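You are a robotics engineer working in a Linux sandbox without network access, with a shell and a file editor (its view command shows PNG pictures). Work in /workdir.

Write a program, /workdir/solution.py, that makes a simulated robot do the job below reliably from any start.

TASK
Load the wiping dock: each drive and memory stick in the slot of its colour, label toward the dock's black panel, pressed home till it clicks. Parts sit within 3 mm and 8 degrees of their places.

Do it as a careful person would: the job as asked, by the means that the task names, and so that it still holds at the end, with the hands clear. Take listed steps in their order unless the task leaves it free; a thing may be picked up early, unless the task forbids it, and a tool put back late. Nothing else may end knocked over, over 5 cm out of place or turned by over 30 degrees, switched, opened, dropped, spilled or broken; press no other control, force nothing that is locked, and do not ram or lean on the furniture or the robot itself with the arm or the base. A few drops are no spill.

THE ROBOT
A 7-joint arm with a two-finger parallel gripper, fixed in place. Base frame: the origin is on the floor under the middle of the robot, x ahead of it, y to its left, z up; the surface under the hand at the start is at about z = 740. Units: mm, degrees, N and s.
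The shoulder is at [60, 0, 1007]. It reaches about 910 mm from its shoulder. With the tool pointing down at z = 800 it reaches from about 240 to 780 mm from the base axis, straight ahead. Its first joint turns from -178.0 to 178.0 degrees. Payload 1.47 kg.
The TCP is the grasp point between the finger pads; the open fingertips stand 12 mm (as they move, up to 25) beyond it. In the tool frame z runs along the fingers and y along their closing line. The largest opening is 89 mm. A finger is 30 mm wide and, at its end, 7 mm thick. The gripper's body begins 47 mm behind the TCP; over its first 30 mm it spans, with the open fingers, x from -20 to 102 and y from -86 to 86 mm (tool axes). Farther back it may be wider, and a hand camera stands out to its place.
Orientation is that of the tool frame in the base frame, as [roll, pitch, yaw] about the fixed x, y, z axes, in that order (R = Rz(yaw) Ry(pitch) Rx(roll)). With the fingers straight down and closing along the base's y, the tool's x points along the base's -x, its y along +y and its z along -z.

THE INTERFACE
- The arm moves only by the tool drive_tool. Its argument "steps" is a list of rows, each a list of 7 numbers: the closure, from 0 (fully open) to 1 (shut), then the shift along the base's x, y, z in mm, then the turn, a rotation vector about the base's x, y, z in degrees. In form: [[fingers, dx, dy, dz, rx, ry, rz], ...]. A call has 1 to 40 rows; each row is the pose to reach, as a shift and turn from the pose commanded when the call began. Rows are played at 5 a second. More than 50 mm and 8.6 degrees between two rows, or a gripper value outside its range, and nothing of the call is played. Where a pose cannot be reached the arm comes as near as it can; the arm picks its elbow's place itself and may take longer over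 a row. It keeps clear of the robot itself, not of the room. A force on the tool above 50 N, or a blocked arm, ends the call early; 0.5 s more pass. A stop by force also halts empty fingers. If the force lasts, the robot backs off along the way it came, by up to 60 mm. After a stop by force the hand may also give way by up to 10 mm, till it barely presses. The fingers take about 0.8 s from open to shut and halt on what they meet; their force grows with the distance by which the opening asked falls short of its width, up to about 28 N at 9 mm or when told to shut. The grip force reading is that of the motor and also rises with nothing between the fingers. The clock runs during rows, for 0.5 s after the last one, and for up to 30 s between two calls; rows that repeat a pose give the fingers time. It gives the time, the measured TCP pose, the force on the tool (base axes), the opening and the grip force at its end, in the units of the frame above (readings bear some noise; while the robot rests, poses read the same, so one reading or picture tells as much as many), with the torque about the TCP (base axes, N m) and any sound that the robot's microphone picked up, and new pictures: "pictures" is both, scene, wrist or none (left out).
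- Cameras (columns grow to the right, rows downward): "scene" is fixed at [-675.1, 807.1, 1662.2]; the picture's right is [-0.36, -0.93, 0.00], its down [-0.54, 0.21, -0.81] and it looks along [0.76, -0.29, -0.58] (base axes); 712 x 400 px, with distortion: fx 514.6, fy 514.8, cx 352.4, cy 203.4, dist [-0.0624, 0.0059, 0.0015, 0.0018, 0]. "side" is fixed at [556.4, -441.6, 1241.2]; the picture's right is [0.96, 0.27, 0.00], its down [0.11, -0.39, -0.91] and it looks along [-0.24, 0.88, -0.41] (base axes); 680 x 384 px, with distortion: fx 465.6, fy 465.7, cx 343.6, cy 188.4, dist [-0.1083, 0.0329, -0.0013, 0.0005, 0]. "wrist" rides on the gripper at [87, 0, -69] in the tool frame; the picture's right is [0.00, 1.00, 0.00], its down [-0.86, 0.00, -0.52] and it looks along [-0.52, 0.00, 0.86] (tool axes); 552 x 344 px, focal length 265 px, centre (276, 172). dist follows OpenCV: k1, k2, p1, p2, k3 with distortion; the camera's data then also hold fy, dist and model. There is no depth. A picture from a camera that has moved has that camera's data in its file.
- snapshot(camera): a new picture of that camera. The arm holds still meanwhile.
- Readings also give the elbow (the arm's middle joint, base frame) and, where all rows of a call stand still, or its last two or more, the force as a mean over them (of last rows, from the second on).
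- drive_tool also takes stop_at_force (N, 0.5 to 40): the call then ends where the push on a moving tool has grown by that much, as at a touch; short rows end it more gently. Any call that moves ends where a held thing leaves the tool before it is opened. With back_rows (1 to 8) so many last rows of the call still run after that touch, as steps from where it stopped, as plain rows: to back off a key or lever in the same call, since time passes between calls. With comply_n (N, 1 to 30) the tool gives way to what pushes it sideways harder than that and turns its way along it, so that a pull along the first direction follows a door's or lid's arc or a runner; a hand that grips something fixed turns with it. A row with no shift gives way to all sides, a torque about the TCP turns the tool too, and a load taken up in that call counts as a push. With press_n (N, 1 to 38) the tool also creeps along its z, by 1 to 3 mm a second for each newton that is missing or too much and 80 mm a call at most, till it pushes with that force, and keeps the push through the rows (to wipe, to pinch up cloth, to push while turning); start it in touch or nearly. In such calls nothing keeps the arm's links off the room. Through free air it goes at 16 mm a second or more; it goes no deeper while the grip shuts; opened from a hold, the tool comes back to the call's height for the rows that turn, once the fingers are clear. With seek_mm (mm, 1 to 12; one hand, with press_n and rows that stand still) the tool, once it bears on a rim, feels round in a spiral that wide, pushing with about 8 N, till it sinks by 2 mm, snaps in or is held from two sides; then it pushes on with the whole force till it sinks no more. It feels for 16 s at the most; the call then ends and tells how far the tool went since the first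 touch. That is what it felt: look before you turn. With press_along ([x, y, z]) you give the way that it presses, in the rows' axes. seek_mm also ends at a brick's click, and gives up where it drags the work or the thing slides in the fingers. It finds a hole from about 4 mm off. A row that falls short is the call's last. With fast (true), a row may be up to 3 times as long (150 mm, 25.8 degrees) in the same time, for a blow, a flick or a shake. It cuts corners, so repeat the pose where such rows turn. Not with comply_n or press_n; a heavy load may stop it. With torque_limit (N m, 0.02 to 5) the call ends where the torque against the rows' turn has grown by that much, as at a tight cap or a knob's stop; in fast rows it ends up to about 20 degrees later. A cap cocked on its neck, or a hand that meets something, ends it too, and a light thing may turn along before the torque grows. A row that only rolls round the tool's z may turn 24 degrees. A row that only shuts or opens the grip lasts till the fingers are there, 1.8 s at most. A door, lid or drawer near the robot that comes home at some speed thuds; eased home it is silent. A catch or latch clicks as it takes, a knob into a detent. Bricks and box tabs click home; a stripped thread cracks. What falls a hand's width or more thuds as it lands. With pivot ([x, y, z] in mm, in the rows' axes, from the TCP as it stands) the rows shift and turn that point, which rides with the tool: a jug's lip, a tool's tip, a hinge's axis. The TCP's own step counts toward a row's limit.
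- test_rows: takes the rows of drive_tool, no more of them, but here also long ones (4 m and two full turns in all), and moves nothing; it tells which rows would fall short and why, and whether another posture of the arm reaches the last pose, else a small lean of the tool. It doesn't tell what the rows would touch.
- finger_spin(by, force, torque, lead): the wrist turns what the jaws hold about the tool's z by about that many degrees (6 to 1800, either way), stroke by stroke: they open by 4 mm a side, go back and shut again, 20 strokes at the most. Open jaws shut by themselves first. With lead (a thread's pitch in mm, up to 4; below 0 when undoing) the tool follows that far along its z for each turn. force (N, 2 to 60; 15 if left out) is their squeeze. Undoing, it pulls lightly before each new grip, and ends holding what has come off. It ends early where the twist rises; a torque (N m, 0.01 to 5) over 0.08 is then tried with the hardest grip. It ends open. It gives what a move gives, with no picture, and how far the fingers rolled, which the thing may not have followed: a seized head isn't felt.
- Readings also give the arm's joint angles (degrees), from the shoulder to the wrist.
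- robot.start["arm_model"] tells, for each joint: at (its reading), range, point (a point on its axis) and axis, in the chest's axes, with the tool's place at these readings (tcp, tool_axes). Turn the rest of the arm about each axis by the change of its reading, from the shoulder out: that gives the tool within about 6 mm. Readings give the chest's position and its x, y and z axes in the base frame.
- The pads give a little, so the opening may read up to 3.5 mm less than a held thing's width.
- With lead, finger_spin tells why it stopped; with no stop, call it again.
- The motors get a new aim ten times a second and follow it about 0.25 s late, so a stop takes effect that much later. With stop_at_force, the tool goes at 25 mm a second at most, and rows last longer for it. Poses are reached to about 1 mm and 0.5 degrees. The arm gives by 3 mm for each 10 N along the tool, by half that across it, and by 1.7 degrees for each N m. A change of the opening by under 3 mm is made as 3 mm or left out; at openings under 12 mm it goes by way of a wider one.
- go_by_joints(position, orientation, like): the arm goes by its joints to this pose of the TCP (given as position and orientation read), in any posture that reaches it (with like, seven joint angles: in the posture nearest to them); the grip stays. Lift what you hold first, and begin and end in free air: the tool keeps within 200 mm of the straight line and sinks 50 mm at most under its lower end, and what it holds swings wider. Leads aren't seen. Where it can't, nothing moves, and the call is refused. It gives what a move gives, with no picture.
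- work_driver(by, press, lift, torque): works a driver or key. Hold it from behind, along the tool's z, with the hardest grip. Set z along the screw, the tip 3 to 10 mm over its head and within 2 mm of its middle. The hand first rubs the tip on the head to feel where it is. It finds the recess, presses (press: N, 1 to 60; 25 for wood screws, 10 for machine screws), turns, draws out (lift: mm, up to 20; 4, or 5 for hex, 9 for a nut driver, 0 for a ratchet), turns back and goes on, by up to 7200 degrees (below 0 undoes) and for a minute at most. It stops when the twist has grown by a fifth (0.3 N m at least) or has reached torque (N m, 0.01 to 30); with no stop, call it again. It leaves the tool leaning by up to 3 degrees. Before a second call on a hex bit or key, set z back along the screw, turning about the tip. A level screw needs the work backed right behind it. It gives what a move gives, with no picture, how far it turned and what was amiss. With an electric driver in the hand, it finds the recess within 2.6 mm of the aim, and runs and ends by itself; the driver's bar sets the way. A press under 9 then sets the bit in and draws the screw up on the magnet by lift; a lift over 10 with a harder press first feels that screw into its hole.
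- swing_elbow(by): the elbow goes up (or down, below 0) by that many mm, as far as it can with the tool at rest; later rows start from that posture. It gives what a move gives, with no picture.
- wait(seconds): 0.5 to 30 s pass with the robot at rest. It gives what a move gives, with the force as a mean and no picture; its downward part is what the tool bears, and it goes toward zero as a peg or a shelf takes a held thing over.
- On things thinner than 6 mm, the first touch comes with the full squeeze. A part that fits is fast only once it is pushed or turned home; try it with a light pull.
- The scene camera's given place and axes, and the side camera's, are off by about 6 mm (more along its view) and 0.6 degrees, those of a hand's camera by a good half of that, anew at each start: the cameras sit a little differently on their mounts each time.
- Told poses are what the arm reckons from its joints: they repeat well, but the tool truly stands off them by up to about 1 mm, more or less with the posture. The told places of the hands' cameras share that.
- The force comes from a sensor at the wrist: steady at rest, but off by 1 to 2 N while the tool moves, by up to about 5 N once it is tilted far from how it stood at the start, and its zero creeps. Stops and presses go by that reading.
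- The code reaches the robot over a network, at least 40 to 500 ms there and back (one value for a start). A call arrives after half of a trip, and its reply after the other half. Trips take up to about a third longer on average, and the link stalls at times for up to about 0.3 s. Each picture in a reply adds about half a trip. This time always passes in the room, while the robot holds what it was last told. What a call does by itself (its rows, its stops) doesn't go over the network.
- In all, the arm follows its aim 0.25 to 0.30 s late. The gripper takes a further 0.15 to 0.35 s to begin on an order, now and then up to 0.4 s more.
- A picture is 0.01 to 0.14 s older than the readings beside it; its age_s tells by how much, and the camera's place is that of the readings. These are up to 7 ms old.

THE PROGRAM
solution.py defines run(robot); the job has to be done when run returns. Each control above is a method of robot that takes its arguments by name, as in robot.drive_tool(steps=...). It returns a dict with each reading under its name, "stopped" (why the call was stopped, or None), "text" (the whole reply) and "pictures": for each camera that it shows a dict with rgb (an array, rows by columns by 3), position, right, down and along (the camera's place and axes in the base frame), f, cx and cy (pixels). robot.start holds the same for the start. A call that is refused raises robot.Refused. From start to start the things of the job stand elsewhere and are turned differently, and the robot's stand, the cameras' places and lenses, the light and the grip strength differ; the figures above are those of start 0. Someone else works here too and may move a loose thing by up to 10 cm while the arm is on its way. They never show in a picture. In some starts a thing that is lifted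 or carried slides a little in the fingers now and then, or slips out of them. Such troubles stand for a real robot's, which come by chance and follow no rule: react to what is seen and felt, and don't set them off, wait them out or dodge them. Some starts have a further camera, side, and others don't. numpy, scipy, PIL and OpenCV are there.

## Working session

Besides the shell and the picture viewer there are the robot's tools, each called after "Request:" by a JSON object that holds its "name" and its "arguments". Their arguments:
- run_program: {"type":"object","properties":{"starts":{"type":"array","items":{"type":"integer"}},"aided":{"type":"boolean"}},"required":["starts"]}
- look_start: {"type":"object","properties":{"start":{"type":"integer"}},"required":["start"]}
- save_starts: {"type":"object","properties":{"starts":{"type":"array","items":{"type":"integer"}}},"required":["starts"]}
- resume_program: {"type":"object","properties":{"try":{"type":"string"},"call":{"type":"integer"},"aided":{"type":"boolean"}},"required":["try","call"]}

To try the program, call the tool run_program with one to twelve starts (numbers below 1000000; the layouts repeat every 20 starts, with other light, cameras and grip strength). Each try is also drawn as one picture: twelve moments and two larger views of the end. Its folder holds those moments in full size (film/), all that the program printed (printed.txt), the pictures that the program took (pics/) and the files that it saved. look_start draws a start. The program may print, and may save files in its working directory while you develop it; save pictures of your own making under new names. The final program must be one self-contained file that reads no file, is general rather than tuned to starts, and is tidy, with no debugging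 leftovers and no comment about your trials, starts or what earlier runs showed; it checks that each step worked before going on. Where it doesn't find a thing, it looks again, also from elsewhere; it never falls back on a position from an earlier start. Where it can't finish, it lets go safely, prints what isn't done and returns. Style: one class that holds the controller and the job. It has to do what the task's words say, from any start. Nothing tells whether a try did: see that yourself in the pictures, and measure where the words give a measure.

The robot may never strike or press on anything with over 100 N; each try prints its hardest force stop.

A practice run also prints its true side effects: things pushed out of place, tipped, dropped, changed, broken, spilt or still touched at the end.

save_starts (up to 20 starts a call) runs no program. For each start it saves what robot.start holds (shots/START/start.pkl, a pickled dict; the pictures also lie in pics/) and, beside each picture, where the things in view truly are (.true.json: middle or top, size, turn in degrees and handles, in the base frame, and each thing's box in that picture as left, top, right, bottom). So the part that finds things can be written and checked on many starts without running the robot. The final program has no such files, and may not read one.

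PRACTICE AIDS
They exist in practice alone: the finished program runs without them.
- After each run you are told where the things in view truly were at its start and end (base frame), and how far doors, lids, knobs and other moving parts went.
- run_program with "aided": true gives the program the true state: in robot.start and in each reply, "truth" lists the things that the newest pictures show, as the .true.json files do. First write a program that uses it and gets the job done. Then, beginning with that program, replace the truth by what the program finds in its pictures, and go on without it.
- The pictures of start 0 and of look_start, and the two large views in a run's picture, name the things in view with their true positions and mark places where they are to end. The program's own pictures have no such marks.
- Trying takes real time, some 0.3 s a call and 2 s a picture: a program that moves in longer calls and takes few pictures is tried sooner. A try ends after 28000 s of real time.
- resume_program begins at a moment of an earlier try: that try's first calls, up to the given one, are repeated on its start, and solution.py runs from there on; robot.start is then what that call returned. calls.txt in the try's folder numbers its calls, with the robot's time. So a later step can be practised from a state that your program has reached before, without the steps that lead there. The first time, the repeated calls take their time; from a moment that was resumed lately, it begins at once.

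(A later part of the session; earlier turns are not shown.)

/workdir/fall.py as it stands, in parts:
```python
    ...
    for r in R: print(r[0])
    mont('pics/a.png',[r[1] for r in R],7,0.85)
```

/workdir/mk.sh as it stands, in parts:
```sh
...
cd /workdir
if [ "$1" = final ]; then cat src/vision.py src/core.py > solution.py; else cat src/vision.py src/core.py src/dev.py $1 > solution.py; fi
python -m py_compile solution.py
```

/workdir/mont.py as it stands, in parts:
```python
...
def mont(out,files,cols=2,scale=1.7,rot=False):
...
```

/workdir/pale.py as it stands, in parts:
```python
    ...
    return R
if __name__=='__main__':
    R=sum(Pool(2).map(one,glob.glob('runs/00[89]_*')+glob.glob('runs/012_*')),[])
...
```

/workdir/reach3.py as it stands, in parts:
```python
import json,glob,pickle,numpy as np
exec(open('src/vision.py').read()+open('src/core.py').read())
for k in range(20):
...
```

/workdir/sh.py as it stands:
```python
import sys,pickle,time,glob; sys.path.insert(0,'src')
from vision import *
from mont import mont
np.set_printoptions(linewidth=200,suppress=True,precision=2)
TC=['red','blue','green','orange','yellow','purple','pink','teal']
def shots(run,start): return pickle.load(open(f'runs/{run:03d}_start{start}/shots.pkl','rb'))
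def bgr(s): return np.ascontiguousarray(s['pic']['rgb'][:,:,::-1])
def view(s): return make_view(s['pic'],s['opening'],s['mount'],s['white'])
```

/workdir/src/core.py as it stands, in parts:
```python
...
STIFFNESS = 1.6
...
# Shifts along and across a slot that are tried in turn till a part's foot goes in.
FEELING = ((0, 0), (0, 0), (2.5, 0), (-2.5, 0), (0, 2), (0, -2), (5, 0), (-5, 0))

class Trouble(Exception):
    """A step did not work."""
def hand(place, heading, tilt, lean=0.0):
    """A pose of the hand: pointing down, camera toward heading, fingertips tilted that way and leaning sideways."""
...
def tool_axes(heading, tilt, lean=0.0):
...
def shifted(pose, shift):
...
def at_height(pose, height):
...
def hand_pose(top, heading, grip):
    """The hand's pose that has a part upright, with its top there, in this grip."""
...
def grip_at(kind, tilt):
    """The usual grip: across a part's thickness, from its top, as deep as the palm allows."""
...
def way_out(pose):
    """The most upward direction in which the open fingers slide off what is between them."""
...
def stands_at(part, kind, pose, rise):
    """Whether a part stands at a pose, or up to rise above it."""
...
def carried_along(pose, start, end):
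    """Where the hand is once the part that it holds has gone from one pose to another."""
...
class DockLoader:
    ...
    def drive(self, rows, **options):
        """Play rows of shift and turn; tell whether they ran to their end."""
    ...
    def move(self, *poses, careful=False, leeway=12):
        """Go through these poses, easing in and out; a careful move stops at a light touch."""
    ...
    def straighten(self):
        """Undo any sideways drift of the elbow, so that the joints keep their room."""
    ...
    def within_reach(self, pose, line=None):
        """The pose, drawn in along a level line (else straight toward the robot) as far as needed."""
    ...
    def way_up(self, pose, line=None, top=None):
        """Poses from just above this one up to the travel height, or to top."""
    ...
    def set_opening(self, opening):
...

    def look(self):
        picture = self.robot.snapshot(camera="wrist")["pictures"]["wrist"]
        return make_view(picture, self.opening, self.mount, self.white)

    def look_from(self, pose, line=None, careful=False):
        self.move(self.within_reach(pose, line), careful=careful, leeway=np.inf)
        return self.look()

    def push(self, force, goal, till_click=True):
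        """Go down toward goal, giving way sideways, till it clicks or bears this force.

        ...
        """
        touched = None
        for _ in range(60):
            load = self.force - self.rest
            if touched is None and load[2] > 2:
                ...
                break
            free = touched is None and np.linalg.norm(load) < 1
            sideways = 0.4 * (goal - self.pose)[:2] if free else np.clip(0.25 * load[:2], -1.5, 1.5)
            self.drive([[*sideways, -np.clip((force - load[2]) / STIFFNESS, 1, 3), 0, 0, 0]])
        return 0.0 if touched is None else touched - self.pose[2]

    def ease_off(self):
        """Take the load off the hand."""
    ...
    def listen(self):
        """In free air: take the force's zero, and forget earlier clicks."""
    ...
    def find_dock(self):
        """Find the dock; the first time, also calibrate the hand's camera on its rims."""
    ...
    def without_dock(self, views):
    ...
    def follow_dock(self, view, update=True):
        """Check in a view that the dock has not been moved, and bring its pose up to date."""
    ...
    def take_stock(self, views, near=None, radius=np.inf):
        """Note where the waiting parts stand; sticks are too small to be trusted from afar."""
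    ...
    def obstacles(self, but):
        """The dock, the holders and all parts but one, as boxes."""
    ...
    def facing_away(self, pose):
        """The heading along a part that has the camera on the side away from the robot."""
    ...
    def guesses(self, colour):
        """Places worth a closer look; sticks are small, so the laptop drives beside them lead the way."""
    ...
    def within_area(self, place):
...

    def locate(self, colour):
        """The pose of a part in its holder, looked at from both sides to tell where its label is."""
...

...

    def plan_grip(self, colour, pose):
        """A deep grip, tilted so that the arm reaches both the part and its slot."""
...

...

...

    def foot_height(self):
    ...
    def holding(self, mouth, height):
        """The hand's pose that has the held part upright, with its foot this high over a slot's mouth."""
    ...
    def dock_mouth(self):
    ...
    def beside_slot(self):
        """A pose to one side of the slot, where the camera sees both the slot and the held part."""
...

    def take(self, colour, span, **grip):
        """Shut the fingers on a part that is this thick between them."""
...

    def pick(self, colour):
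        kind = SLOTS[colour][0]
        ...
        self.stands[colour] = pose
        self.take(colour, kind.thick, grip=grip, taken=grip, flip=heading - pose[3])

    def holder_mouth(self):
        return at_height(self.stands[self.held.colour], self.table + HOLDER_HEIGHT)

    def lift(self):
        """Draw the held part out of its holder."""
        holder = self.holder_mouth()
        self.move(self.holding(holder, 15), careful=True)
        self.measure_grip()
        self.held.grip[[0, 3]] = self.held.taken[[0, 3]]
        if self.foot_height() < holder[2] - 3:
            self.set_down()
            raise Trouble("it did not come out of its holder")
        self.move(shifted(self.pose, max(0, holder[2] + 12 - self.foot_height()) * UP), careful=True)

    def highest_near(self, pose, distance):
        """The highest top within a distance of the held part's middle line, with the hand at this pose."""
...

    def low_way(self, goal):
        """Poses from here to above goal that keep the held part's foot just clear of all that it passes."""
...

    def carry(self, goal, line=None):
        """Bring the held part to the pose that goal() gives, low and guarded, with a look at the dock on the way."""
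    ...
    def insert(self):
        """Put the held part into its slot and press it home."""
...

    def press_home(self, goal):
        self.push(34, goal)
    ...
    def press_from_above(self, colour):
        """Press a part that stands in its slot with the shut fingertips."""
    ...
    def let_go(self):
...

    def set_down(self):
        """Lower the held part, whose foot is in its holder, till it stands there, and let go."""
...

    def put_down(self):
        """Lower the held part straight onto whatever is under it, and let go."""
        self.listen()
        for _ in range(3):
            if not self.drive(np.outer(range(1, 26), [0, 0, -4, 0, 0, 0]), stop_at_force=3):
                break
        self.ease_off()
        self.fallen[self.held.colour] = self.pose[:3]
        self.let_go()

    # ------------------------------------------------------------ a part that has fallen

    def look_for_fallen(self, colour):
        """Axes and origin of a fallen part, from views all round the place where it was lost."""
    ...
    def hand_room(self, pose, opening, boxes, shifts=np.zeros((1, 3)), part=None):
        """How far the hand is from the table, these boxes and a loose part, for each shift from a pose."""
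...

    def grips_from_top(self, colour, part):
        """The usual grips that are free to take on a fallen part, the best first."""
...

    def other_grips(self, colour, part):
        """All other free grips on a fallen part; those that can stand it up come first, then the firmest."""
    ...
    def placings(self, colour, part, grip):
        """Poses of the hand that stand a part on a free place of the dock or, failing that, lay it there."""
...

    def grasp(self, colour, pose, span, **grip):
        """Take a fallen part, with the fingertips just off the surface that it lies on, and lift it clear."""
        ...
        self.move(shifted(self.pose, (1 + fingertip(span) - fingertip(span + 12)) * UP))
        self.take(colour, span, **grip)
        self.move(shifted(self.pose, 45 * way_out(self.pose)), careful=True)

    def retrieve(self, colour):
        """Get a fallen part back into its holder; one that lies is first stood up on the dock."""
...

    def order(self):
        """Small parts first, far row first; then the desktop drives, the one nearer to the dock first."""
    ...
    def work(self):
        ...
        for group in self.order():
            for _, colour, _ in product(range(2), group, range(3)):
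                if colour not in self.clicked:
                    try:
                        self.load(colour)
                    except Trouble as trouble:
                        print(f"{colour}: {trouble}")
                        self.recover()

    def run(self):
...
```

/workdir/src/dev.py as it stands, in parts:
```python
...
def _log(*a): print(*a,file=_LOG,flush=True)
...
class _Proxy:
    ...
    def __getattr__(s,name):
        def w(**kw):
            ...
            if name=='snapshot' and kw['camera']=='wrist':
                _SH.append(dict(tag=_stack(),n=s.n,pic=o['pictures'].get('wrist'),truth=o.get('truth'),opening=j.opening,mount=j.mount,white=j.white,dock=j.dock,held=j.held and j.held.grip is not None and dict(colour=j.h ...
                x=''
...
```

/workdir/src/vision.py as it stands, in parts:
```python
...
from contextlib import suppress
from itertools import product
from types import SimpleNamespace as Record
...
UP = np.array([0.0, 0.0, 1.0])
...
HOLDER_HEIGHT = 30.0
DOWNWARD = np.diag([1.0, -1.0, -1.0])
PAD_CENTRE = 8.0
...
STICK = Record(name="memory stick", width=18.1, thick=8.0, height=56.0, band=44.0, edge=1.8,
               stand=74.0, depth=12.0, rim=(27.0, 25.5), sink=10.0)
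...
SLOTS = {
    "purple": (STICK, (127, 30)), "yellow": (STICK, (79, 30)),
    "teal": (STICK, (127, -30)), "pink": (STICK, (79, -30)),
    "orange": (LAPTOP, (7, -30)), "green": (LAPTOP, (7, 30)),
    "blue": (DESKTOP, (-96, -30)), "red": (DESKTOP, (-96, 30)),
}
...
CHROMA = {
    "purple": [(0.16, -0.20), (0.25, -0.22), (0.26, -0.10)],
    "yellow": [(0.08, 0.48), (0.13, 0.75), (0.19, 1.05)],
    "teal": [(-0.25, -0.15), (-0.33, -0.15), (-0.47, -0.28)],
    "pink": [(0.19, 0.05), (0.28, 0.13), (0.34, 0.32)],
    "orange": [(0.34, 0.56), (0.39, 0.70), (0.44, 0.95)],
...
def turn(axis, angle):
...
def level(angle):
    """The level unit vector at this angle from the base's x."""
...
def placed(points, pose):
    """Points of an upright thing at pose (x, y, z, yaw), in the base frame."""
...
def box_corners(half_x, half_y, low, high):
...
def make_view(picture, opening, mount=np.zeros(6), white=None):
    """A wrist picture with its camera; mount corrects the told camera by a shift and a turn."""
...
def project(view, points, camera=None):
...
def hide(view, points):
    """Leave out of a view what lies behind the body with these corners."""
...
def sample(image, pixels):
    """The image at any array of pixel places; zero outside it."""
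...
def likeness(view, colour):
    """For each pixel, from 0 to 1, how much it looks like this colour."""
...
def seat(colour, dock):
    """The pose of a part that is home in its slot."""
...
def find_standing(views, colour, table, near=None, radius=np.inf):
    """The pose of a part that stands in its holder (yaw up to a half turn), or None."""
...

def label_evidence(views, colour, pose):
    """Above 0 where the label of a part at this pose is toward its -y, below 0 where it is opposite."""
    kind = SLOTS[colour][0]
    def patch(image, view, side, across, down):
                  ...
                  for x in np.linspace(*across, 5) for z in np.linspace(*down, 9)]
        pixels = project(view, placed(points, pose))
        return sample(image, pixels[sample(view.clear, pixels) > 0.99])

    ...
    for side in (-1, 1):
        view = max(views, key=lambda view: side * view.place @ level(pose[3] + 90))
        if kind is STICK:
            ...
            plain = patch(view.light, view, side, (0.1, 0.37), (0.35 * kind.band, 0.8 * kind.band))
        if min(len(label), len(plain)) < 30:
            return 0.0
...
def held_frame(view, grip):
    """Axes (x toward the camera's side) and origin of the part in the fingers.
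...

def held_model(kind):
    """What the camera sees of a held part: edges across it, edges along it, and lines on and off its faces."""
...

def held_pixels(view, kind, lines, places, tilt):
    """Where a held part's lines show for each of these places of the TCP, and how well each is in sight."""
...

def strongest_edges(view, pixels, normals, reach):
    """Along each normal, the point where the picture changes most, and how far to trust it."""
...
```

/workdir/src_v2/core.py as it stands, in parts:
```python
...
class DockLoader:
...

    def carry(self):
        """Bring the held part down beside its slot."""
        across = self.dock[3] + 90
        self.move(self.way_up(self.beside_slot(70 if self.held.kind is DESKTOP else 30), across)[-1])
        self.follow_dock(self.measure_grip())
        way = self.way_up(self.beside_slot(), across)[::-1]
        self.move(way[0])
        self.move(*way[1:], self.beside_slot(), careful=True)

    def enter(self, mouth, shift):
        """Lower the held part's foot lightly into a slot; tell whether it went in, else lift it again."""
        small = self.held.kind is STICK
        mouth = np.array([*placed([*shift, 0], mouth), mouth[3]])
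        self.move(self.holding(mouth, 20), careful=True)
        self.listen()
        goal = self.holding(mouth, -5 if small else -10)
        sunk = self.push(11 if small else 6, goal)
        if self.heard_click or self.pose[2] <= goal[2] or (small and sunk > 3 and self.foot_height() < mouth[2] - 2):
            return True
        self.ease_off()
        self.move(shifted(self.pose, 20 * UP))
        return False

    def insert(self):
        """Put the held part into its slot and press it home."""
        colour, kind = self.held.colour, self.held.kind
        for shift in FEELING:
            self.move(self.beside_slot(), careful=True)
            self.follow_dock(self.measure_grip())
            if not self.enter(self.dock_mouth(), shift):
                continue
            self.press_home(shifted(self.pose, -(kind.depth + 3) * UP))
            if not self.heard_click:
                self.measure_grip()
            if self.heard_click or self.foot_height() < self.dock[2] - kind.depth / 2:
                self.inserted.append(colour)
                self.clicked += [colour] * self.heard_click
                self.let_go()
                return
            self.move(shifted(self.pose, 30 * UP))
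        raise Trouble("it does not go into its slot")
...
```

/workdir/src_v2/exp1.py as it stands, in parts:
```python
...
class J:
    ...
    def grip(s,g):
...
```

```bash
cd /workdir && cp -r src src_v3 && python - <<'EOF'
p='src/vision.py'; s=open(p).read()
def rep(a,b,n=1):
    global s
    assert s.count(a)==n,(a,s.count(a)); s=s.replace(a,b)
def between(a,b,new):
    global s
    i=s.index(a); j=s.index(b,i); s=s[:i]+new+s[j:]
rep('''def label_evidence(views, colour, pose):
    """Above 0 where the label of a part at this pose is toward its -y, below 0 where it is opposite."""''',
'''def label_evidence(views, colour, axes, origin):
    """Above 0 where the label of a part with these axes is toward its -y, below 0 where it is opposite."""''')
rep("        pixels = project(view, placed(points, pose))\n        return sample(image","        pixels = project(view, points @ axes.T + origin)\n        return sample(image")
rep("key=lambda view: side * view.place @ level(pose[3] + 90))","key=lambda view: side * view.place @ axes[:, 1])")
rep("if min(len(label), len(plain)) < 30:","if min(len(label), len(plain)) < 30 or side * (view.place - origin) @ axes[:, 1] < 35:")
between("def held_pixels(","def strongest_edges(",'''def held_cues(view, colour):
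    """Lines of the held part, each set with the image that should be bright there and its weight."""
    model = held_model(SLOTS[colour][0])
    logs = cv2.GaussianBlur(np.log(view.rgb + 15), (0, 0), 1.0)
    slopes = [np.linalg.norm(slope, axis=2) for slope in np.gradient(logs, axis=(0, 1))]
    hue = np.array(CHROMA[colour][1], np.float32)
    agreement = view.chroma @ hue / np.linalg.norm(hue) / np.maximum(np.linalg.norm(view.chroma, axis=2), 0.2)
    coloured = np.clip((agreement - 0.5) / 0.4, 0, 1)
    dark = np.clip((0.6 - view.light) / 0.2, 0, 1) * np.clip((0.6 - np.linalg.norm(view.chroma, axis=2)) / 0.2, 0, 1)
    return [(model.across, slopes[0] / (slopes[0] + 0.06), 1.0), (model.along, slopes[1] / (slopes[1] + 0.06), 0.5),
            (model.coloured, coloured, 0.3), (model.uncoloured, 1 - coloured, 0.3), (model.dark, dark, 0.3),
            (model.beyond, np.clip(view.light / 0.5, 0, 1) * (1 - likeness(view, colour)), 0.4)]


def face_in_sight(view, kind, axes, x):
    """From 0 to 1, how well the camera sees past the top of a held part with the TCP at x."""
    return np.clip(((view.place - view.tool_place) @ axes[:, 0] + x - kind.width / 2) / 4, 0, 1)


def centred(grip, tilt):
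    """The TCP's x on a part that has turned about the pads from this grip to another tilt."""
    return grip[0] - PAD_CENTRE * (np.sin(np.radians(tilt)) - np.sin(np.radians(grip[3])))


def search_held(view, colour, grip, firm):
    """The grip that explains a view best and its score, out of all that a slide from this grip can lead to."""
    kind, cues = SLOTS[colour][0], held_cues(view, colour)
    cell, corner, cells = 0.4, np.array([-160, 0, -90]), 800
    slides = [np.arange(-80, 81), np.arange(-80, 81)]
    origins = np.stack(np.meshgrid(slides[0], [0], slides[1], indexing="ij"), axis=-1)[:, 0] * cell

    @cache
    def section(cue, y):
        """A cue's image as it falls on a plane parallel to the pads."""
        corners = np.array([[0, 0], [0, 1], [1, 0], [1, 1]], np.float32) * 80 + [300, 350]
        points = corner + np.insert(corners[:, ::-1] * cell, 1, y, axis=1)
        pixels = project(view, points @ view.tool_axes.T + view.tool_place)
        warp = cv2.getPerspectiveTransform(corners.astype(np.float32), pixels.astype(np.float32))
        return cv2.warpPerspective(cues[cue][1].astype(np.float32), warp, (cells, cells), flags=cv2.WARP_INVERSE_MAP | cv2.INTER_LINEAR)

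    best = Record(score=-np.inf)
    for tilt in grip[3] + np.arange(-30, 30.1, 0.4):
        axes = turn("y", -tilt) @ DOWNWARD
        x, _, z = np.moveaxis(-origins @ axes, -1, 0)
        top, face, face_weight = np.zeros((2, *x.shape), np.float32), 0, 0
        sums, weights = np.zeros((2, *x.shape), np.float32), np.zeros(2)
        for cue, (lines, _, weight) in enumerate(cues):
            for line in lines:
                on_face = int(line[0, 2] < -1)
                weights[on_face] += weight
                for y, (row, _, column) in zip(line[:, 1], np.round((line @ axes.T + origins[0, 0] - corner) / cell).astype(int)):
                    sums[on_face] += weight / len(line) * section(cue, y * axes[1, 1])[row:row + len(x), column:column + len(x)]
        in_sight = face_in_sight(view, kind, view.tool_axes @ axes, x)
        aside, slide = abs(x - centred(grip, tilt)), abs(z - grip[2])
        scores = (sums[0] + in_sight * sums[1] + (1 - in_sight) * 0.55 * weights[1]
                  - 0.05 * np.minimum(aside, 2) - 0.01 * aside - 0.008 * abs(tilt - grip[3])
                  - (0.08 * np.maximum(slide - 1, 0) if firm else 0.003 * slide) - 0.05 * np.maximum(grip[2] - 5 - z, 0))
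        if scores.max() / weights.sum() > best.score:
            index = np.unravel_index(scores.argmax(), x.shape)
            best = Record(score=scores.max() / weights.sum(), grip=np.array([x[index], 0, z[index], tilt]))
    return best


def fit_held(view, colour, grip, firm=False):
    """The grip as a view shows it, for a part that may have slid and turned; firm says that its depth is known."""
    kind, model = SLOTS[colour][0], held_model(SLOTS[colour][0])
    rough = search_held(view, colour, grip, firm)
    edges = np.concatenate([model.across, model.along])
    lengthwise = np.arange(len(edges)) >= len(model.across)
    on_centre = abs(rough.grip[0] - centred(grip, rough.grip[3])) < 2.5

    def edge_pixels(state):
        axes, origin = held_frame(view, state)
        return project(view, edges @ axes.T + origin)

    def residuals(state):
        misses = ((edge_pixels(state).reshape(-1, 2) - found) * normals).sum(axis=1)
        misses += state[4] * np.repeat(lengthwise, edges.shape[1])
        aside = 0.7 * (state[0] - centred(grip, state[3])) if on_centre else 0.3 * (state[0] - rough.grip[0])
        return np.concatenate([trust * np.arcsinh(misses / 0.5) * 0.5, 0.3 * (state[2:4] - rough.grip[2:]),
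                               [aside, firm * (state[2] - grip[2]), state[1], 4 * state[4]]])

    state = np.append(rough.grip, 0.0)
    for reach in (2.0, 1.5):
        pixels = edge_pixels(state)
        normals = (pixels[:, -1] - pixels[:, 0])[:, ::-1] * [1, -1]
        normals /= np.linalg.norm(normals, axis=1, keepdims=True) + 1e-9
        normals[lengthwise] *= np.sign(normals[lengthwise, :1] * edges[lengthwise, 0, 1:2])
        normals = np.repeat(normals, edges.shape[1], axis=0)
        found, trust = strongest_edges(view, pixels.reshape(-1, 2), normals, reach)
        in_sight = face_in_sight(view, kind, held_frame(view, state)[0], state[0])
        trust *= np.repeat(np.where(edges[:, 0, 2] < -1, in_sight, 1), edges.shape[1])
        state = least_squares(residuals, state).x
    return Record(grip=state[:4], score=rough.score)


''')
rep("        top, face, face_weight = np.zeros((2, *x.shape), np.float32), 0, 0\n","")
rep("from itertools import product","from functools import cache\nfrom itertools import product")
open(p,'w').write(s)
EOF
cat > hv.py <<'EOF'
# hv.py run start idx... : enlarged held-part views with the fitted model
from sh import *
def picture(s,name,grip,score=0):
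    v=view(s); k=SLOTS[s['held']['colour']][0]; ax,o=held_frame(v,grip)
    im=cv2.resize(bgr(s)[40:344,206:346],None,fx=3,fy=3,interpolation=cv2.INTER_CUBIC)
    m=held_model(k); px=project(v,np.concatenate([m.across,m.along])@ax.T+o)
    for p in px.reshape(-1,2): cv2.circle(im,tuple(((p-[206,40]+.5)*3).astype(int)),1,(0,255,255),-1)
    cv2.putText(im,name+' %.2f'%score,(5,25),0,0.8,(0,0,255),2)
    return im
def draw(s,name):
    t=time.time(); f=fit_held(view(s),s['held']['colour'],s['held']['taken']); print(name,f.grip.round(1),round(f.score,2),'%.1fs'%(time.time()-t))
    return picture(s,name,f.grip,f.score)
if __name__=='__main__':
    L=[]
    for a in sys.argv[2:]:
        st,I=a.split(':'); S=shots(int(sys.argv[1]),int(st)); L+=[draw(S[int(i)],st+':'+i) for i in I.split(',')]
    mont('pics/a.png',L,len(L),min(0.8,3.6/len(L)))
EOF
OMP_NUM_THREADS=1 python hv.py 12 13:68,70 18:38,39,40 11:24,25
```

```text
13:68 [23.   0.   6.3  2.7] 0.75 2.0s
13:70 [22.7  0.2  5.2  2.8] 0.73 1.1s
18:38 [ 4.7 -0.  -2.6 13.1] 0.75 0.8s
18:39 [ 9.9 -0.7  4.8  6.6] 0.71 0.8s
18:40 [ 9.6 -0.7  4.6  6.8] 0.72 0.8s
11:24 [-1.5  0.3  8.7 18.4] 0.75 0.8s
11:25 [-1.5 -0.7  8.5 18.1] 0.79 0.7s
```

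View /workdir/pics/a.png

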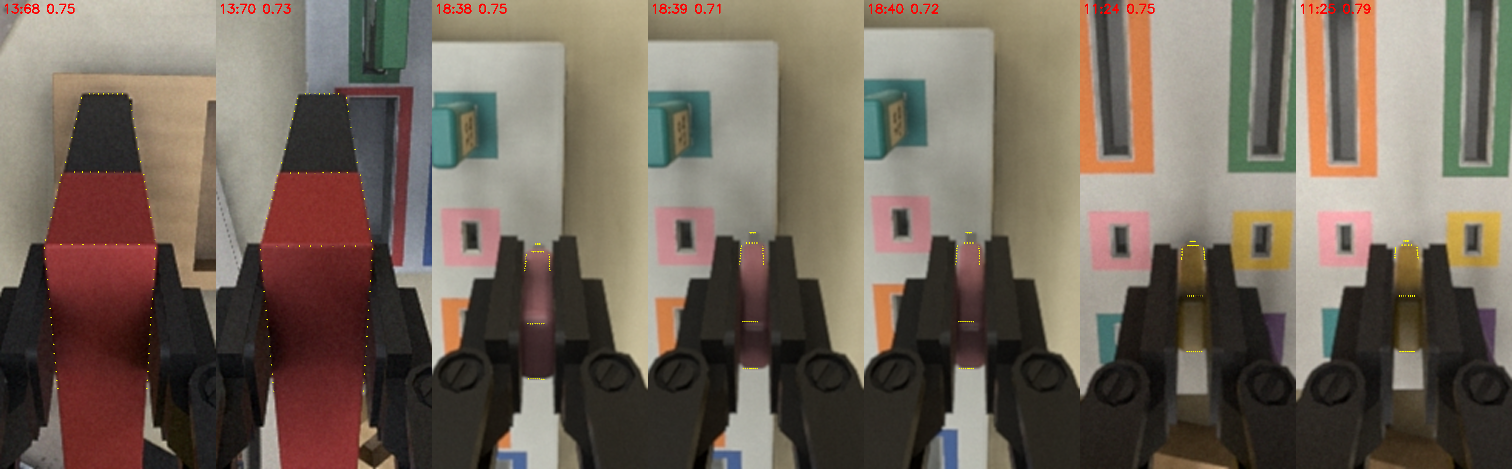

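```bash
cd /workdir && python - <<'EOF'
p='src/core.py'; s=open(p).read()
def rep(a,b,n=1):
    global s
    assert s.count(a)==n,(a,s.count(a)); s=s.replace(a,b)
def between(a,b,new):
    global s
    i=s.index(a); j=s.index(b,i); s=s[:i]+new+s[j:]
between("    def look(self):","    def look_from(",'''    def look(self):
        """A view from the hand's camera, with a held part left out."""
        picture = self.robot.snapshot(camera="wrist")["pictures"]["wrist"]
        view = make_view(picture, self.opening, self.mount, self.white)
        if self.held and self.held.grip is not None:
            hide_held(view, self.held.kind, self.held.grip)
        return view

''')
rep('''            free = touched is None and np.linalg.norm(load) < 1
            sideways = 0.4 * (goal - self.pose)[:2] if free else np.clip(0.25 * load[:2], -1.5, 1.5)
            self.drive([[*sideways, -np.clip((force - load[2]) / STIFFNESS, 1, 3), 0, 0, 0]])
''','''            if touched is None and np.linalg.norm(load) < 1:
                self.drive([[*0.4 * (goal - self.pose)[:2], -3, 0, 0, 0]])
            else:
                self.drive([[*np.clip(0.25 * load[:2], -1.5, 1.5), -np.clip((force - load[2]) / STIFFNESS, 1, 3), 0, 0, 0]])
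''')
between("    def locate(self","    def plan_grip(",'''    def side_views(self, pose, offset):
        """Views of both broad faces of a part that stands at this pose."""
        heading = self.facing_away(pose)
        middle = hand([*pose[:2], max(self.table + 305, pose[2] + 145)] - 50 * level(heading), heading, 20)
        sides = [shifted(middle, side * offset * level(heading + 90)) for side in (-1, 1)]
        sides.sort(key=lambda side: np.linalg.norm((side - self.pose)[:3]))
        return [self.look_from(side, heading) for side in sides]

    def locate(self, colour):
        """The pose of a part in its holder, looked at from both sides to tell where its label is."""
        for guess in self.guesses(colour):
            for offset in (100, 100, 140):
                views = self.side_views(guess, offset)
                for view in views:
                    self.follow_dock(view, update=False)
                views = self.without_dock(views)
                found = find_standing(views, colour, self.table, guess, 220)
                if not found or found.quality < 0.15 or not self.within_area(found.pose):
                    break
                evidence = label_evidence(views, colour, turn("z", found.pose[3]), found.pose[:3])
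                if np.linalg.norm((found.pose - guess)[:2]) < 25 and abs(evidence) > 0.3:
                    if colour not in self.stands or np.linalg.norm((found.pose - self.stands[colour])[:2]) > 10:
                        self.take_stock(views, found.pose, 200)
                    return found.pose + [0, 0, 0, 180 * (evidence < 0)]
                guess = found.pose
        raise Trouble("it was not found")

    def measure_grip(self, firm=False):
        """See how the held part lies in the fingers by now; return the view, with the part left out."""
        view, held = self.look(), self.held
        fit = fit_held(view, held.colour, held.known, firm)
        held.grip = fit.grip if fit.score > 0.55 else held.known
        held.doubtful = fit.score <= 0.55 or max(abs(held.grip - held.known)[[0, 2]]) > 3
        hide_held(view, held.kind, held.grip)
        return view

    # ------------------------------------------------------------ the job

''')
between("    def take(self","    def pick(",'''    def take(self, colour, span, grip=None, flip=0.0):
        """Shut the fingers on a part that is this thick between them; flip is the hand's heading against its yaw."""
        self.set_opening(0)
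        if not span - 4 < self.opening < span + 3:
            self.set_opening(span + 12)
            raise Trouble("the fingers missed it")
        self.held = Record(colour=colour, kind=SLOTS[colour][0], span=span, grip=grip, known=grip, flip=flip, doubtful=False)

''')
rep("self.take(colour, kind.thick, grip=grip, taken=grip, flip=heading - pose[3])","self.take(colour, kind.thick, grip, heading - pose[3])")
between("    def holder_mouth(","    def highest_near(",'''    def lift(self):
        """Draw the held part out of its holder; one that has stayed behind is let go there."""
        holder = at_height(self.stands[self.held.colour], self.table + HOLDER_HEIGHT)
        self.move(self.holding(holder, 15), careful=True)
        self.measure_grip()
        if self.foot_height() < holder[2] - 3:
            self.put_down()
            raise Trouble("it did not come out of its holder")
        self.move(shifted(self.pose, max(0, holder[2] + 12 - self.foot_height()) * UP), careful=True)
        self.held.grip = np.array([*self.held.known[:2], self.held.grip[2], self.held.known[3]])

''')
between("    def carry(self","    def press_home(",'''    def carry(self):
        """Bring the held part beside its slot, low and guarded, with a look at the dock on the way."""
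        way = self.low_way(self.beside_slot())
        self.move(*self.way_up(self.pose, self.pose[3], way[0, 2]), *way[1:len(way) // 2], careful=True)
        self.follow_dock(self.measure_grip(), update=False)
        way = self.low_way(self.beside_slot())
        self.move(*self.way_up(self.pose, None, way[0, 2]), *way[1:], careful=True)

    def feel_foot(self):
        """Touch the dock's top with the held part, to learn how far it has slid."""
        held = self.held
        self.move(self.beside_slot(), careful=True)
        self.listen()
        self.push(3, shifted(self.pose, -45 * UP))
        if self.force[2] - self.rest[2] < 3:
            self.dock_moved = True
            raise Trouble("the dock is not under it")
        held.known = np.array([held.grip[0], 0, self.pose[2] - self.dock[2] - held.kind.height, held.grip[3]])
        self.move(shifted(self.pose, 25 * UP))
        self.follow_dock(self.measure_grip(firm=True))
        held.known = held.grip

    def enter(self, shift):
        """Lower the held part's foot lightly into its slot; tell whether it went in, else lift it again."""
        small = self.held.kind is STICK
        mouth = self.dock_mouth()
        mouth[:3] = placed([*shift, 0], mouth)
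        self.move(self.holding(mouth, 20), careful=True)
        self.listen()
        self.push(2, self.holding(mouth, 5.5))
        if self.foot_height() < mouth[2] + 5.5:
            goal = self.holding(mouth, -5 if small else -10)
            sunk = self.push(11 if small else 6, goal)
            if self.heard_click or self.pose[2] <= goal[2] or (small and sunk > 3 and self.foot_height() < mouth[2] - 2):
                return True
        self.ease_off()
        self.move(shifted(self.pose, 25 * UP))
        return False

    def insert(self):
        """Put the held part into its slot and press it home; failing that, stand it beside the slot."""
        colour, kind = self.held.colour, self.held.kind
        for attempt, shift in enumerate(FEELING):
            self.move(self.beside_slot(), careful=True)
            self.follow_dock(self.measure_grip())
            if attempt or self.held.doubtful:
                self.feel_foot()
            if not self.enter(shift):
                continue
            self.press_home(shifted(self.pose, -(kind.depth + 3) * UP))
            if not self.heard_click:
                self.measure_grip()
            if self.heard_click or self.foot_height() < self.dock[2] - kind.depth / 2:
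                self.inserted.append(colour)
                self.clicked += [colour] * self.heard_click
                self.let_go()
                return
            self.move(shifted(self.pose, 30 * UP))
        self.move(self.beside_slot(), careful=True)
        self.put_down()
        self.dock_moved = True
        raise Trouble("it does not go into its slot")

''')
between("    def set_down(self","    def put_down(","")
between("    def put_down(","    # ------------------------------------------------------------ a part that has fallen",'''    def put_down(self):
        """Lower the held part straight onto whatever is under it, and let go."""
        self.listen()
        self.push(3, at_height(self.pose, self.table))
        self.ease_off()
        self.fallen[self.held.colour] = self.pose[:3]
        self.let_go()

''')
rep("        for _ in range(60):\n            load","        for _ in range(140):\n            load")
between("    def grips_from_top(","    def other_grips(",'''    def label_outward(self, colour, part):
        """Turn a fallen part's axes so that its label is toward their -y; tell whether the label could be made out."""
        pose = np.array([*part.origin, np.degrees(np.arctan2(part.axes[1, 0], part.axes[0, 0]))])
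        for offset in (100, 140):
            evidence = label_evidence(self.side_views(pose, offset), colour, part.axes, part.origin)
            if abs(evidence) > 0.3:
                part.axes = part.axes @ turn("z", 180 * (evidence < 0))
                return True
        return False

    def grips_from_top(self, colour, part):
        """The usual grips that are free to take on a fallen part, the best first, each with its flip and the hand's pose."""
        kind, boxes = SLOTS[colour][0], self.obstacles(colour)
        over_slot = seat(colour, self.dock)[:3] + (kind.depth + 20) * UP
        for tilt, flip in product(sorted(range(0, 37, 4), key=lambda tilt: abs(tilt - 14)), (0, 180)):
            grip = grip_at(kind, tilt)
            pose = carried_along(hand_pose(np.zeros(3), flip, grip), Record(axes=np.eye(3), origin=np.zeros(3)), part)
            way_in = np.outer(range(0, 60, 5), way_out(pose))
            if (all(map(self.comfortable, (pose, shifted(pose, way_in[-1]), hand_pose(over_slot, self.dock[3] + flip, grip))))
                    and self.hand_room(pose, kind.thick + 12, boxes, way_in, part).min() > 0):
                yield grip, flip, pose

''')
rep("def grasp(self, colour, pose, span, **grip):","def grasp(self, colour, pose, span, *grip):")
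rep("self.take(colour, span, **grip)","self.take(colour, span, *grip)")
between("    def retrieve(self","    def order(",'''    def take_upright(self, colour, part):
        """Take a fallen part from its top and hold it upright, clear of its neighbours; tell whether that is possible."""
        if not (any(self.grips_from_top(colour, part)) and self.label_outward(colour, part)):
            return False
        for grip, flip, pose in self.grips_from_top(colour, part):
            self.grasp(colour, pose, SLOTS[colour][0].thick, grip, flip)
            clear = self.highest_near(self.pose, 50) + 20 + self.pose[2] - self.foot_height()
            self.move(*self.way_up(self.pose, top=clear), careful=True)
            self.move(self.within_reach(hand(self.pose, self.pose[3], grip[3])), careful=True)
            return True
        return False

    def stand_on_dock(self, colour, part):
        """Take a fallen part in any way and set it down on the dock, upright or at least nearer to that."""
        plans = ((grip, goal) for grip in self.other_grips(colour, part)[:12] for goal in self.placings(colour, part, grip))
        grip, goal = next(plans, (None, None))
        if grip is None:
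            raise Trouble("it lies where the fingers cannot take it")
        self.grasp(colour, grip.pose, grip.span)
        self.move(*self.way_up(self.pose, top=self.table + 250), careful=True)
        above = self.within_reach(at_height(goal, self.table + 250))
        self.move(self.within_reach(hand(above, above[3], min(above[4], 20))), above, leeway=30)
        self.move(shifted(goal, 15 * UP), careful=True)
        self.put_down()

    def retrieve(self, colour):
        """Find a fallen part and take it again, unless it turns out to stand in its holder or in its slot."""
        kind = SLOTS[colour][0]
        for _ in range(5):
            self.straighten()
            part = self.look_for_fallen(colour)
            if stands_at(part, kind, seat(colour, self.dock), kind.depth - 3):
                self.inserted.append(colour)
            elif not (stands_at(part, kind, self.stands[colour], 4) or self.take_upright(colour, part)):
                self.stand_on_dock(colour, part)
                continue
            del self.fallen[colour]
            return
        raise Trouble("it does not stay upright")

    # ------------------------------------------------------------ the whole job

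    def load(self, colour):
        """Take a part on from wherever it is, till it has clicked home."""
        if self.dock_moved:
            self.find_dock()
        if colour in self.fallen and not self.held:
            self.retrieve(colour)
        if colour not in self.inserted and not self.held:
            self.straighten()
            self.pick(colour)
            self.lift()
        if self.held:
            self.fallen.pop(colour, None)
            self.carry()
            self.insert()
        if colour not in self.clicked:
            self.press_from_above(colour)

    def recover(self, keep):
        """After a step that did not work: get clear, and unless a part is to be kept in the hand, empty and up."""
        with suppress(Trouble):
            self.move(shifted(self.pose, 25 * UP), leeway=np.inf)
            if self.held and keep and self.held.grip is not None:
                self.measure_grip()
                return
        with suppress(Trouble):
            if self.held:
                self.put_down()
        self.move(*self.way_up(self.pose), leeway=np.inf)

''')
rep('''            for _, colour, _ in product(range(2), group, range(3)):
                if colour not in self.clicked:
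                    try:
                        self.load(colour)
                    except Trouble as trouble:
                        print(f"{colour}: {trouble}")
                        self.recover()
''','''            for _, colour, tries_left in product(range(2), group, (3, 2, 1, 0)):
                if colour not in self.clicked:
                    try:
                        self.load(colour)
                    except Trouble as trouble:
                        print(f"{colour}: {trouble}")
                        self.recover(keep=tries_left > 0)
''')
rep("FEELING = ((0, 0), (0, 0), (2.5, 0), (-2.5, 0), (0, 2), (0, -2), (5, 0), (-5, 0))","FEELING = ((0, 0), (0, 0), (2.5, 0), (-2.5, 0), (0, 2), (0, -2))")
open(p,'w').write(s)
p='src/vision.py'; s=open(p).read()
rep('''def held_model(kind):''','''def hide_held(view, kind, grip):
    axes, origin = held_frame(view, grip)
    hide(view, box_corners(kind.width / 2 + 2, kind.thick / 2 + 1, -kind.height - 2, 0) @ axes.T + origin)


def held_model(kind):''')
open(p,'w').write(s)
p='src/dev.py'; s=open(p).read()
rep("taken=j.held.taken.copy()","taken=j.held.known.copy(),true=getattr(j.held,'true',None)")
open(p,'w').write(s)
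EOF
cat > src/exp3.py <<'EOF'

# ---- experiment: take each part in an odd grip, then forget it, as after a slide
def DEV_SETUP(job):
    rng=np.random.default_rng(int(abs(job.pose[0])*10)+1)
    plan,lift=job.plan_grip,job.lift
    def plan_grip(c,pose):
        g=plan(c,pose); k=SLOTS[c][0]; job.nominal=g.copy()
        dz=rng.uniform(0,12-g[2]); big=rng.random()<0.6
        dt=rng.uniform(-11,11)*big; dx=rng.uniform(-1,1)*(10 if k is STICK else 18)*big
        if k is not STICK: dz=max(dz,10); dt=max(dt,-4)
        return g+[dx,0,dz,dt]
    def lift2():
        h=job.held; h.true=h.grip.copy(); lift()
        job.move(shifted(job.pose,25*UP),careful=True)
        h.grip=h.known=job.nominal; _log('TRUE',h.true,'nominal',job.nominal)
    job.plan_grip,job.lift=plan_grip,lift2
EOF
./mk.sh src/exp3.py
```

```text
(no output)
```

Request:
{"name": "run_program", "arguments": {"starts": [2,3,6,7,8], "aided": true}}

```text
start 2: the program crashed; ended at 1363 s after 722 calls; force stops 0; side effects: wd red is still touched; picture: runs/013_start2/film.png
truly, at the start (base frame, mm): wiping dock middle [348.0, 471.0, 771.0], turned -72.0 degrees; desktop drive middle [137.0, 718.0, 823.0], turned 43.0 degrees; desktop drive middle [185.0, 667.0, 823.0], turned -137.0 degrees; laptop drive middle [570.0, 318.0, 800.0], turned -124.0 degrees; laptop drive middle [620.0, 284.0, 800.0], turned 56.0 degrees; memory stick middle [582.0, 202.0, 786.0], turned -124.0 degrees; memory stick middle [507.0, 252.0, 786.0], turned 56.0 degrees; memory stick middle [619.0, 176.0, 786.0], turned 56.0 degrees; memory stick middle [544.0, 227.0, 786.0], turned -124.0 degrees; drive holder middle [161.0, 693.0, 755.0], turned -47.0 degrees; dock leaflet middle [375.0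, 800.0, 873.0], turned -45.0 degrees
truly, at the end (base frame, mm): wiping dock middle [306.0, 467.0, 771.0], turned -55.0 degrees; desktop drive middle [302.0, 580.0, 898.0], turned -55.0 degrees; desktop drive middle [227.0, 528.0, 836.0], turned -55.0 degrees; laptop drive middle [335.0, 477.0, 824.0], turned -55.0 degrees; laptop drive middle [286.0, 443.0, 824.0], turned -55.0 degrees; memory stick middle [376.0, 418.0, 818.0], turned -56.0 degrees; memory stick middle [404.0, 378.0, 818.0], turned -55.0 degrees; memory stick middle [327.0, 384.0, 818.0], turned -56.0 degrees; memory stick middle [354.0, 344.0, 818.0], turned -55.0 degrees; dock leaflet middle [375.0, 800.0, 873.0], turned -45.0 degrees; drive holder middle [161.0, 692.0, 755.0], turned -47.0 degrees; mailer leaflet middle [685.0, 487.0, 873.0], turned 135.0 degrees; mailer tuck flap middle [638.0, 752.0, 741.0], turned to -0.0 degrees (shut 90.0, open 0.0)
truly, parts that move: mailer tuck flap turns from 90 (shut) to 0 (open) degrees: -0 at the start, -0 to -0 on the way, -0 at the end
orange: it slipped out of the fingers
orange: the arm fell short of a pose
red: the dock is not under it
t 1362.3 calls 722
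Traceback (most recent call last):
  File "solution.py", line 1649, in run
    try: j.run()
         ~~~~~^^
  File "solution.py", line 1591, in run
    self.work()
    ~~~~~~~~~^^
  File "solution.py", line 1584, in work
    self.load(colour)
    ~~~~~~~~~^^^^^^^^
  File "solution.py", line 1642, in _load2
    try: return _load(s,c,*a)
                ~~~~~^^^^^^^^
  File "solution.py", line 1550, in load
    self.insert()
    ~~~~~~~~~~~^^
  File "solution.py", line 1317, in insert
    self.feel_foot()
    ~~~~~~~~~~~~~~^^
  File "solution.py", line 1290, in feel_foot
    self.follow_dock(self.measure_grip(firm=True))
                     ~~~~~~~~~~~~~~~~~^^^^^^^^^^^
  File "solution.py", line 1169, in measure_grip
    fit = fit_held(view, held.colour, held.known, firm)
  File "solution.py", line 1635, in w
    t=time.time(); r=f(*a,**k); _log('   >',name,[x for x in a if isinstance(x,str)],_short(r),'%.1fs'%(time.time()-t)); return r
                     ~^^^^^^^^
  File "solution.py", line 571, in fit_held
    rough = search_held(view, colour, grip, firm)
  File "solution.py", line 556, in search_held
    sums[on_face] += weight / len(line) * section(cue, y * axes[1, 1])[row:row + len(x), column:column + len(x)]
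ValueError: operands could not be broadcast together with shapes (161,161) (141,161) (161,161)

start 3: the program crashed; ended at 641 s after 460 calls; force stops 0; side effects: wd green is still touched; picture: runs/013_start3/film.png
truly, at the start (base frame, mm): wiping dock middle [401.0, 500.0, 771.0], turned -30.0 degrees; desktop drive middle [162.0, 795.0, 823.0], turned 61.0 degrees; desktop drive middle [223.0, 760.0, 823.0], turned -119.0 degrees; laptop drive middle [592.0, 332.0, 800.0], turned -147.0 degrees; laptop drive middle [625.0, 282.0, 800.0], turned 33.0 degrees; memory stick middle [557.0, 220.0, 786.0], turned -147.0 degrees; memory stick middle [508.0, 295.0, 786.0], turned 33.0 degrees; memory stick middle [582.0, 182.0, 786.0], turned 33.0 degrees; memory stick middle [533.0, 258.0, 786.0], turned -147.0 degrees
truly, at the end (base frame, mm): wiping dock middle [401.0, 500.0, 771.0], turned -30.0 degrees; desktop drive middle [162.0, 795.0, 823.0], turned 61.0 degrees; desktop drive middle [223.0, 760.0, 823.0], turned -119.0 degrees; laptop drive middle [414.0, 526.0, 827.0], turned -34.0 degrees; laptop drive middle [624.0, 282.0, 800.0], turned 33.0 degrees; memory stick middle [486.0, 486.0, 819.0], turned -31.0 degrees; memory stick middle [526.0, 462.0, 818.0], turned -30.0 degrees; memory stick middle [456.0, 434.0, 818.0], turned -31.0 degrees; memory stick middle [493.0, 413.0, 823.0], turned -30.0 degrees; mailer leaflet middle [721.0, 523.0, 873.0], turned 135.0 degrees; dock leaflet middle [411.0, 835.0, 873.0], turned -45.0 degrees; stick holder middle [594.0, 274.0, 755.0], turned -57.0 degrees; drive holder middle [193.0, 777.0, 755.0], turned -29.0 degrees; mailer tuck flap middle [674.0, 787.0, 741.0],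 turned to -0.0 degrees (shut 90.0, open 0.0)
truly, parts that move: mailer tuck flap turns from 90 (shut) to 0 (open) degrees: -0 at the start, -0 to -0 on the way, -0 at the end; mailer left lid wing turns from 90 (shut) to 0 (open) degrees: 0 at the start, 0 to 0 on the way, 0 at the end; mailer lid turns from 90 (shut) to 0 (open) degrees: -0 at the start, -0 to -0 on the way, -0 at the end
t 640.5 calls 460
Traceback (most recent call last):
  File "solution.py", line 1649, in run
    try: j.run()
         ~~~~~^^
  File "solution.py", line 1591, in run
    self.work()
    ~~~~~~~~~^^
  File "solution.py", line 1584, in work
    self.load(colour)
    ~~~~~~~~~^^^^^^^^
  File "solution.py", line 1642, in _load2
    try: return _load(s,c,*a)
                ~~~~~^^^^^^^^
  File "solution.py", line 1552, in load
    self.press_from_above(colour)
    ~~~~~~~~~~~~~~~~~~~~~^^^^^^^^
  File "solution.py", line 1354, in press_from_above
    self.clicked += [colour] * home
                    ~~~~~~~~~^~~~~~
TypeError: can't multiply sequence by non-int of type 'numpy.bool'

start 6: the program ran to its end; ended at 959 s after 637 calls; force stops 0; side effects: none; picture: runs/013_start6/film.png
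truly, at the start (base frame, mm): wiping dock middle [299.0, 408.0, 771.0], turned -48.0 degrees; desktop drive middle [88.0, 626.0, 823.0], turned 31.0 degrees; desktop drive middle [124.0, 566.0, 823.0], turned -149.0 degrees; laptop drive middle [531.0, 232.0, 800.0], turned -150.0 degrees; laptop drive middle [561.0, 180.0, 800.0], turned 30.0 degrees; memory stick middle [491.0, 122.0, 786.0], turned -150.0 degrees; memory stick middle [446.0, 200.0, 786.0], turned 30.0 degrees; memory stick middle [513.0, 83.0, 786.0], turned 30.0 degrees; memory stick middle [468.0, 161.0, 786.0], turned -150.0 degrees; drive holder middle [106.0, 596.0, 755.0], turned -59.0 degrees; dock leaflet middle [305.0, 729.0, 873.0], turned -45.0 degrees
truly, at the end (base frame, mm): wiping dock middle [299.0, 408.0, 771.0], turned -48.0 degrees; desktop drive middle [258.0, 498.0, 836.0], turned -48.0 degrees; desktop drive middle [213.0, 458.0, 836.0], turned -48.0 degrees; laptop drive middle [327.0, 422.0, 824.0], turned -48.0 degrees; laptop drive middle [282.0, 382.0, 824.0], turned -48.0 degrees; memory stick middle [375.0, 368.0, 818.0], turned -48.0 degrees; memory stick middle [405.0, 334.0, 820.0], turned -48.0 degrees; memory stick middle [330.0, 329.0, 818.0], turned -48.0 degrees; memory stick middle [362.0, 292.0, 818.0], turned -48.0 degrees; dock leaflet middle [305.0, 729.0, 873.0], turned -45.0 degrees; drive holder middle [107.0, 596.0, 755.0], turned -59.0 degrees
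truly, parts that move: mailer tuck flap turns from 90 (shut) to 0 (open) degrees: -0 at the start, -0 to -0 on the way, -0 at the end
All eight parts clicked home.
t 959.3 calls 637

start 7: the program ran to its end; ended at 983 s after 628 calls; force stops 0; side effects: none; picture: runs/013_start7/film.png
truly, at the start (base frame, mm): wiping dock middle [450.0, 330.0, 771.0], turned -37.0 degrees; desktop drive middle [229.0, 607.0, 823.0], turned 44.0 degrees; desktop drive middle [277.0, 556.0, 823.0], turned -136.0 degrees; laptop drive middle [618.0, 168.0, 800.0], turned -137.0 degrees; laptop drive middle [659.0, 125.0, 800.0], turned 43.0 degrees; memory stick middle [604.0, 52.0, 786.0], turned -137.0 degrees; memory stick middle [542.0, 117.0, 786.0], turned 43.0 degrees; memory stick middle [635.0, 19.0, 786.0], turned 43.0 degrees; memory stick middle [573.0, 85.0, 786.0], turned -137.0 degrees; stick holder middle [630.0, 111.0, 755.0], turned -47.0 degrees; mailer leaflet middle [756.0, 346.0, 873.0], turned 135.0 degrees
truly, at the end (base frame, mm): wiping dock middle [450.0, 330.0, 771.0], turned -37.0 degrees; desktop drive middle [391.0, 411.0, 836.0], turned -37.0 degrees; desktop drive middle [356.0, 363.0, 836.0], turned -37.0 degrees; laptop drive middle [474.0, 350.0, 824.0], turned -37.0 degrees; laptop drive middle [438.0, 301.0, 824.0], turned -37.0 degrees; memory stick middle [532.0, 307.0, 818.0], turned -36.0 degrees; memory stick middle [570.0, 278.0, 818.0], turned -37.0 degrees; memory stick middle [496.0, 259.0, 818.0], turned -36.0 degrees; memory stick middle [535.0, 230.0, 818.0], turned -36.0 degrees; dock leaflet middle [439.0, 657.0, 873.0], turned -45.0 degrees; drive holder middle [253.0, 581.0, 755.0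], turned -46.0 degrees
truly, parts that move: mailer left lid wing turns from 90 (shut) to 0 (open) degrees: 0 at the start, 0 to 0 on the way, 0 at the end; mailer lid turns from 90 (shut) to 0 (open) degrees: -0 at the start, -0 to -0 on the way, -0 at the end; mailer tuck flap turns from 90 (shut) to 0 (open) degrees: -0 at the start, -0 to -0 on the way, -0 at the end
All eight parts clicked home.
t 982.8 calls 628

start 8: the program ran to its end; ended at 759 s after 532 calls; force stops 0; side effects: none; picture: runs/013_start8/film.png
truly, at the start (base frame, mm): wiping dock middle [397.0, 489.0, 771.0], turned -46.0 degrees; desktop drive middle [111.0, 654.0, 823.0], turned 72.0 degrees; desktop drive middle [177.0, 631.0, 823.0], turned -108.0 degrees; laptop drive middle [607.0, 287.0, 800.0], turned -162.0 degrees; laptop drive middle [625.0, 230.0, 800.0], turned 18.0 degrees; memory stick middle [544.0, 188.0, 786.0], turned -162.0 degrees; memory stick middle [516.0, 274.0, 786.0], turned 18.0 degrees; memory stick middle [557.0, 145.0, 786.0], turned 18.0 degrees; memory stick middle [530.0, 231.0, 786.0], turned -162.0 degrees; drive holder middle [144.0, 642.0, 755.0], turned -18.0 degrees
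truly, at the end (base frame, mm): wiping dock middle [397.0, 489.0, 771.0], turned -46.0 degrees; desktop drive middle [354.0, 578.0, 836.0], turned -46.0 degrees; desktop drive middle [310.0, 537.0, 836.0], turned -46.0 degrees; laptop drive middle [425.0, 504.0, 824.0], turned -46.0 degrees; laptop drive middle [381.0, 462.0, 824.0], turned -46.0 degrees; memory stick middle [474.0, 452.0, 818.0], turned -46.0 degrees; memory stick middle [507.0, 417.0, 818.0], turned -46.0 degrees; memory stick middle [431.0, 411.0, 818.0], turned -47.0 degrees; memory stick middle [464.0, 375.0, 818.0], turned -47.0 degrees; dock leaflet middle [414.0, 768.0, 873.0], turned -47.0 degrees; drive holder middle [144.0, 642.0, 755.0], turned -18.0 degrees
truly, parts that move: mailer tuck flap turns from 90 (shut) to 0 (open) degrees: -0 at the start, -0 to -0 on the way, -0 at the end; mailer right lid wing turns from 90 (shut) to 0 (open) degrees: 0 at the start, 0 to 0 on the way, 0 at the end
All eight parts clicked home.
t 759.2 calls 532
```

```bash
cd /workdir && grep -n "=====\|TROUBLE\|heard\|TRUE" runs/013_start3/log.txt | sed 's/work\///; s/_load2\///; s/, / /g; s/ T \[[^]]*\]//; s/ J \[[^]]*\]//'| cut -c1-190; grep -n "=====\|TROUBLE\|heard\|TRUE" runs/013_start6/log.txt | sed 's/work\///; s/_load2\///; s/, / /g; s/ T \[[^]]*\]//; s/ J \[[^]]*\]//'| cut -c1-190 | head -8
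```

```text
38:===== purple
78:TRUE [3.67 0.   0.99 5.74] nominal [  0.   0. -10.  14.]
117:83 148.1 insert/press_home/push 1 [527.8 460.8 847.1] [-179.4 -8.2 -29.9] F [-0.4 -1.8 13.8] op 9.2 27.6  ['heard: snap']
125:===== yellow
148:TRUE [ 7.89  0.    1.56 22.68] nominal [  0.   0. -10.  14.]
199:150 242.1 insert/press_home/push 1 [476.0 490.5 848.7] [179.2 -17.9 150.1] F [0.1 -0.9 12.3] op 9.2 28.0  ['heard: snap']
208:===== teal
232:TRUE [ 1.2   0.   -1.35 16.51] nominal [  0.   0. -10.  14.]
272:210 323.4 insert/press_home/push 1 [495.3 410.0 843.9] [179.7 -16.6 150.3] F [-0.9 -1.1 13.8] op 8.8 27.7  ['heard: snap']
281:===== pink
305:TRUE [ 0.    0.   -5.15 14.  ] nominal [  0.   0. -10.  14.]
346:271 405.4 insert/press_home/push 1 [456.1 432.8 840.8] [-179.3 -12.0 -30.4] F [-1.1 -2.1 13.1] op 9.2 28.0  ['heard: snap']
355:===== green
378:TRUE [-17.22   0.     9.92  22.27] nominal [  0.     0.   -26.21  14.  ]
34:===== purple
73:TRUE [ 0.    0.   -8.64 14.  ] nominal [  0.   0. -10.  14.]
96:64 120.7 insert/press_home/push 1 [407.0 332.5 837.9] [-179.3 -15.9 -48.6] F [-0.4 0.2 9.4] op 9.1 28.0  ['heard: snap']
106:===== yellow
129:TRUE [ 0.    0.    2.23 14.  ] nominal [  0.   0. -10.  14.]
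321:256 355.1 insert/press_home/push 1 [376.2 367.4 849.1] [179.4 -14.7 131.8] F [-1.7 0.8 11.1] op 8.8 27.9  ['heard: snap']
330:===== teal
355:TRUE [ 0.    0.    6.98 14.  ] nominal [  0.   0. -10.  14.]
```

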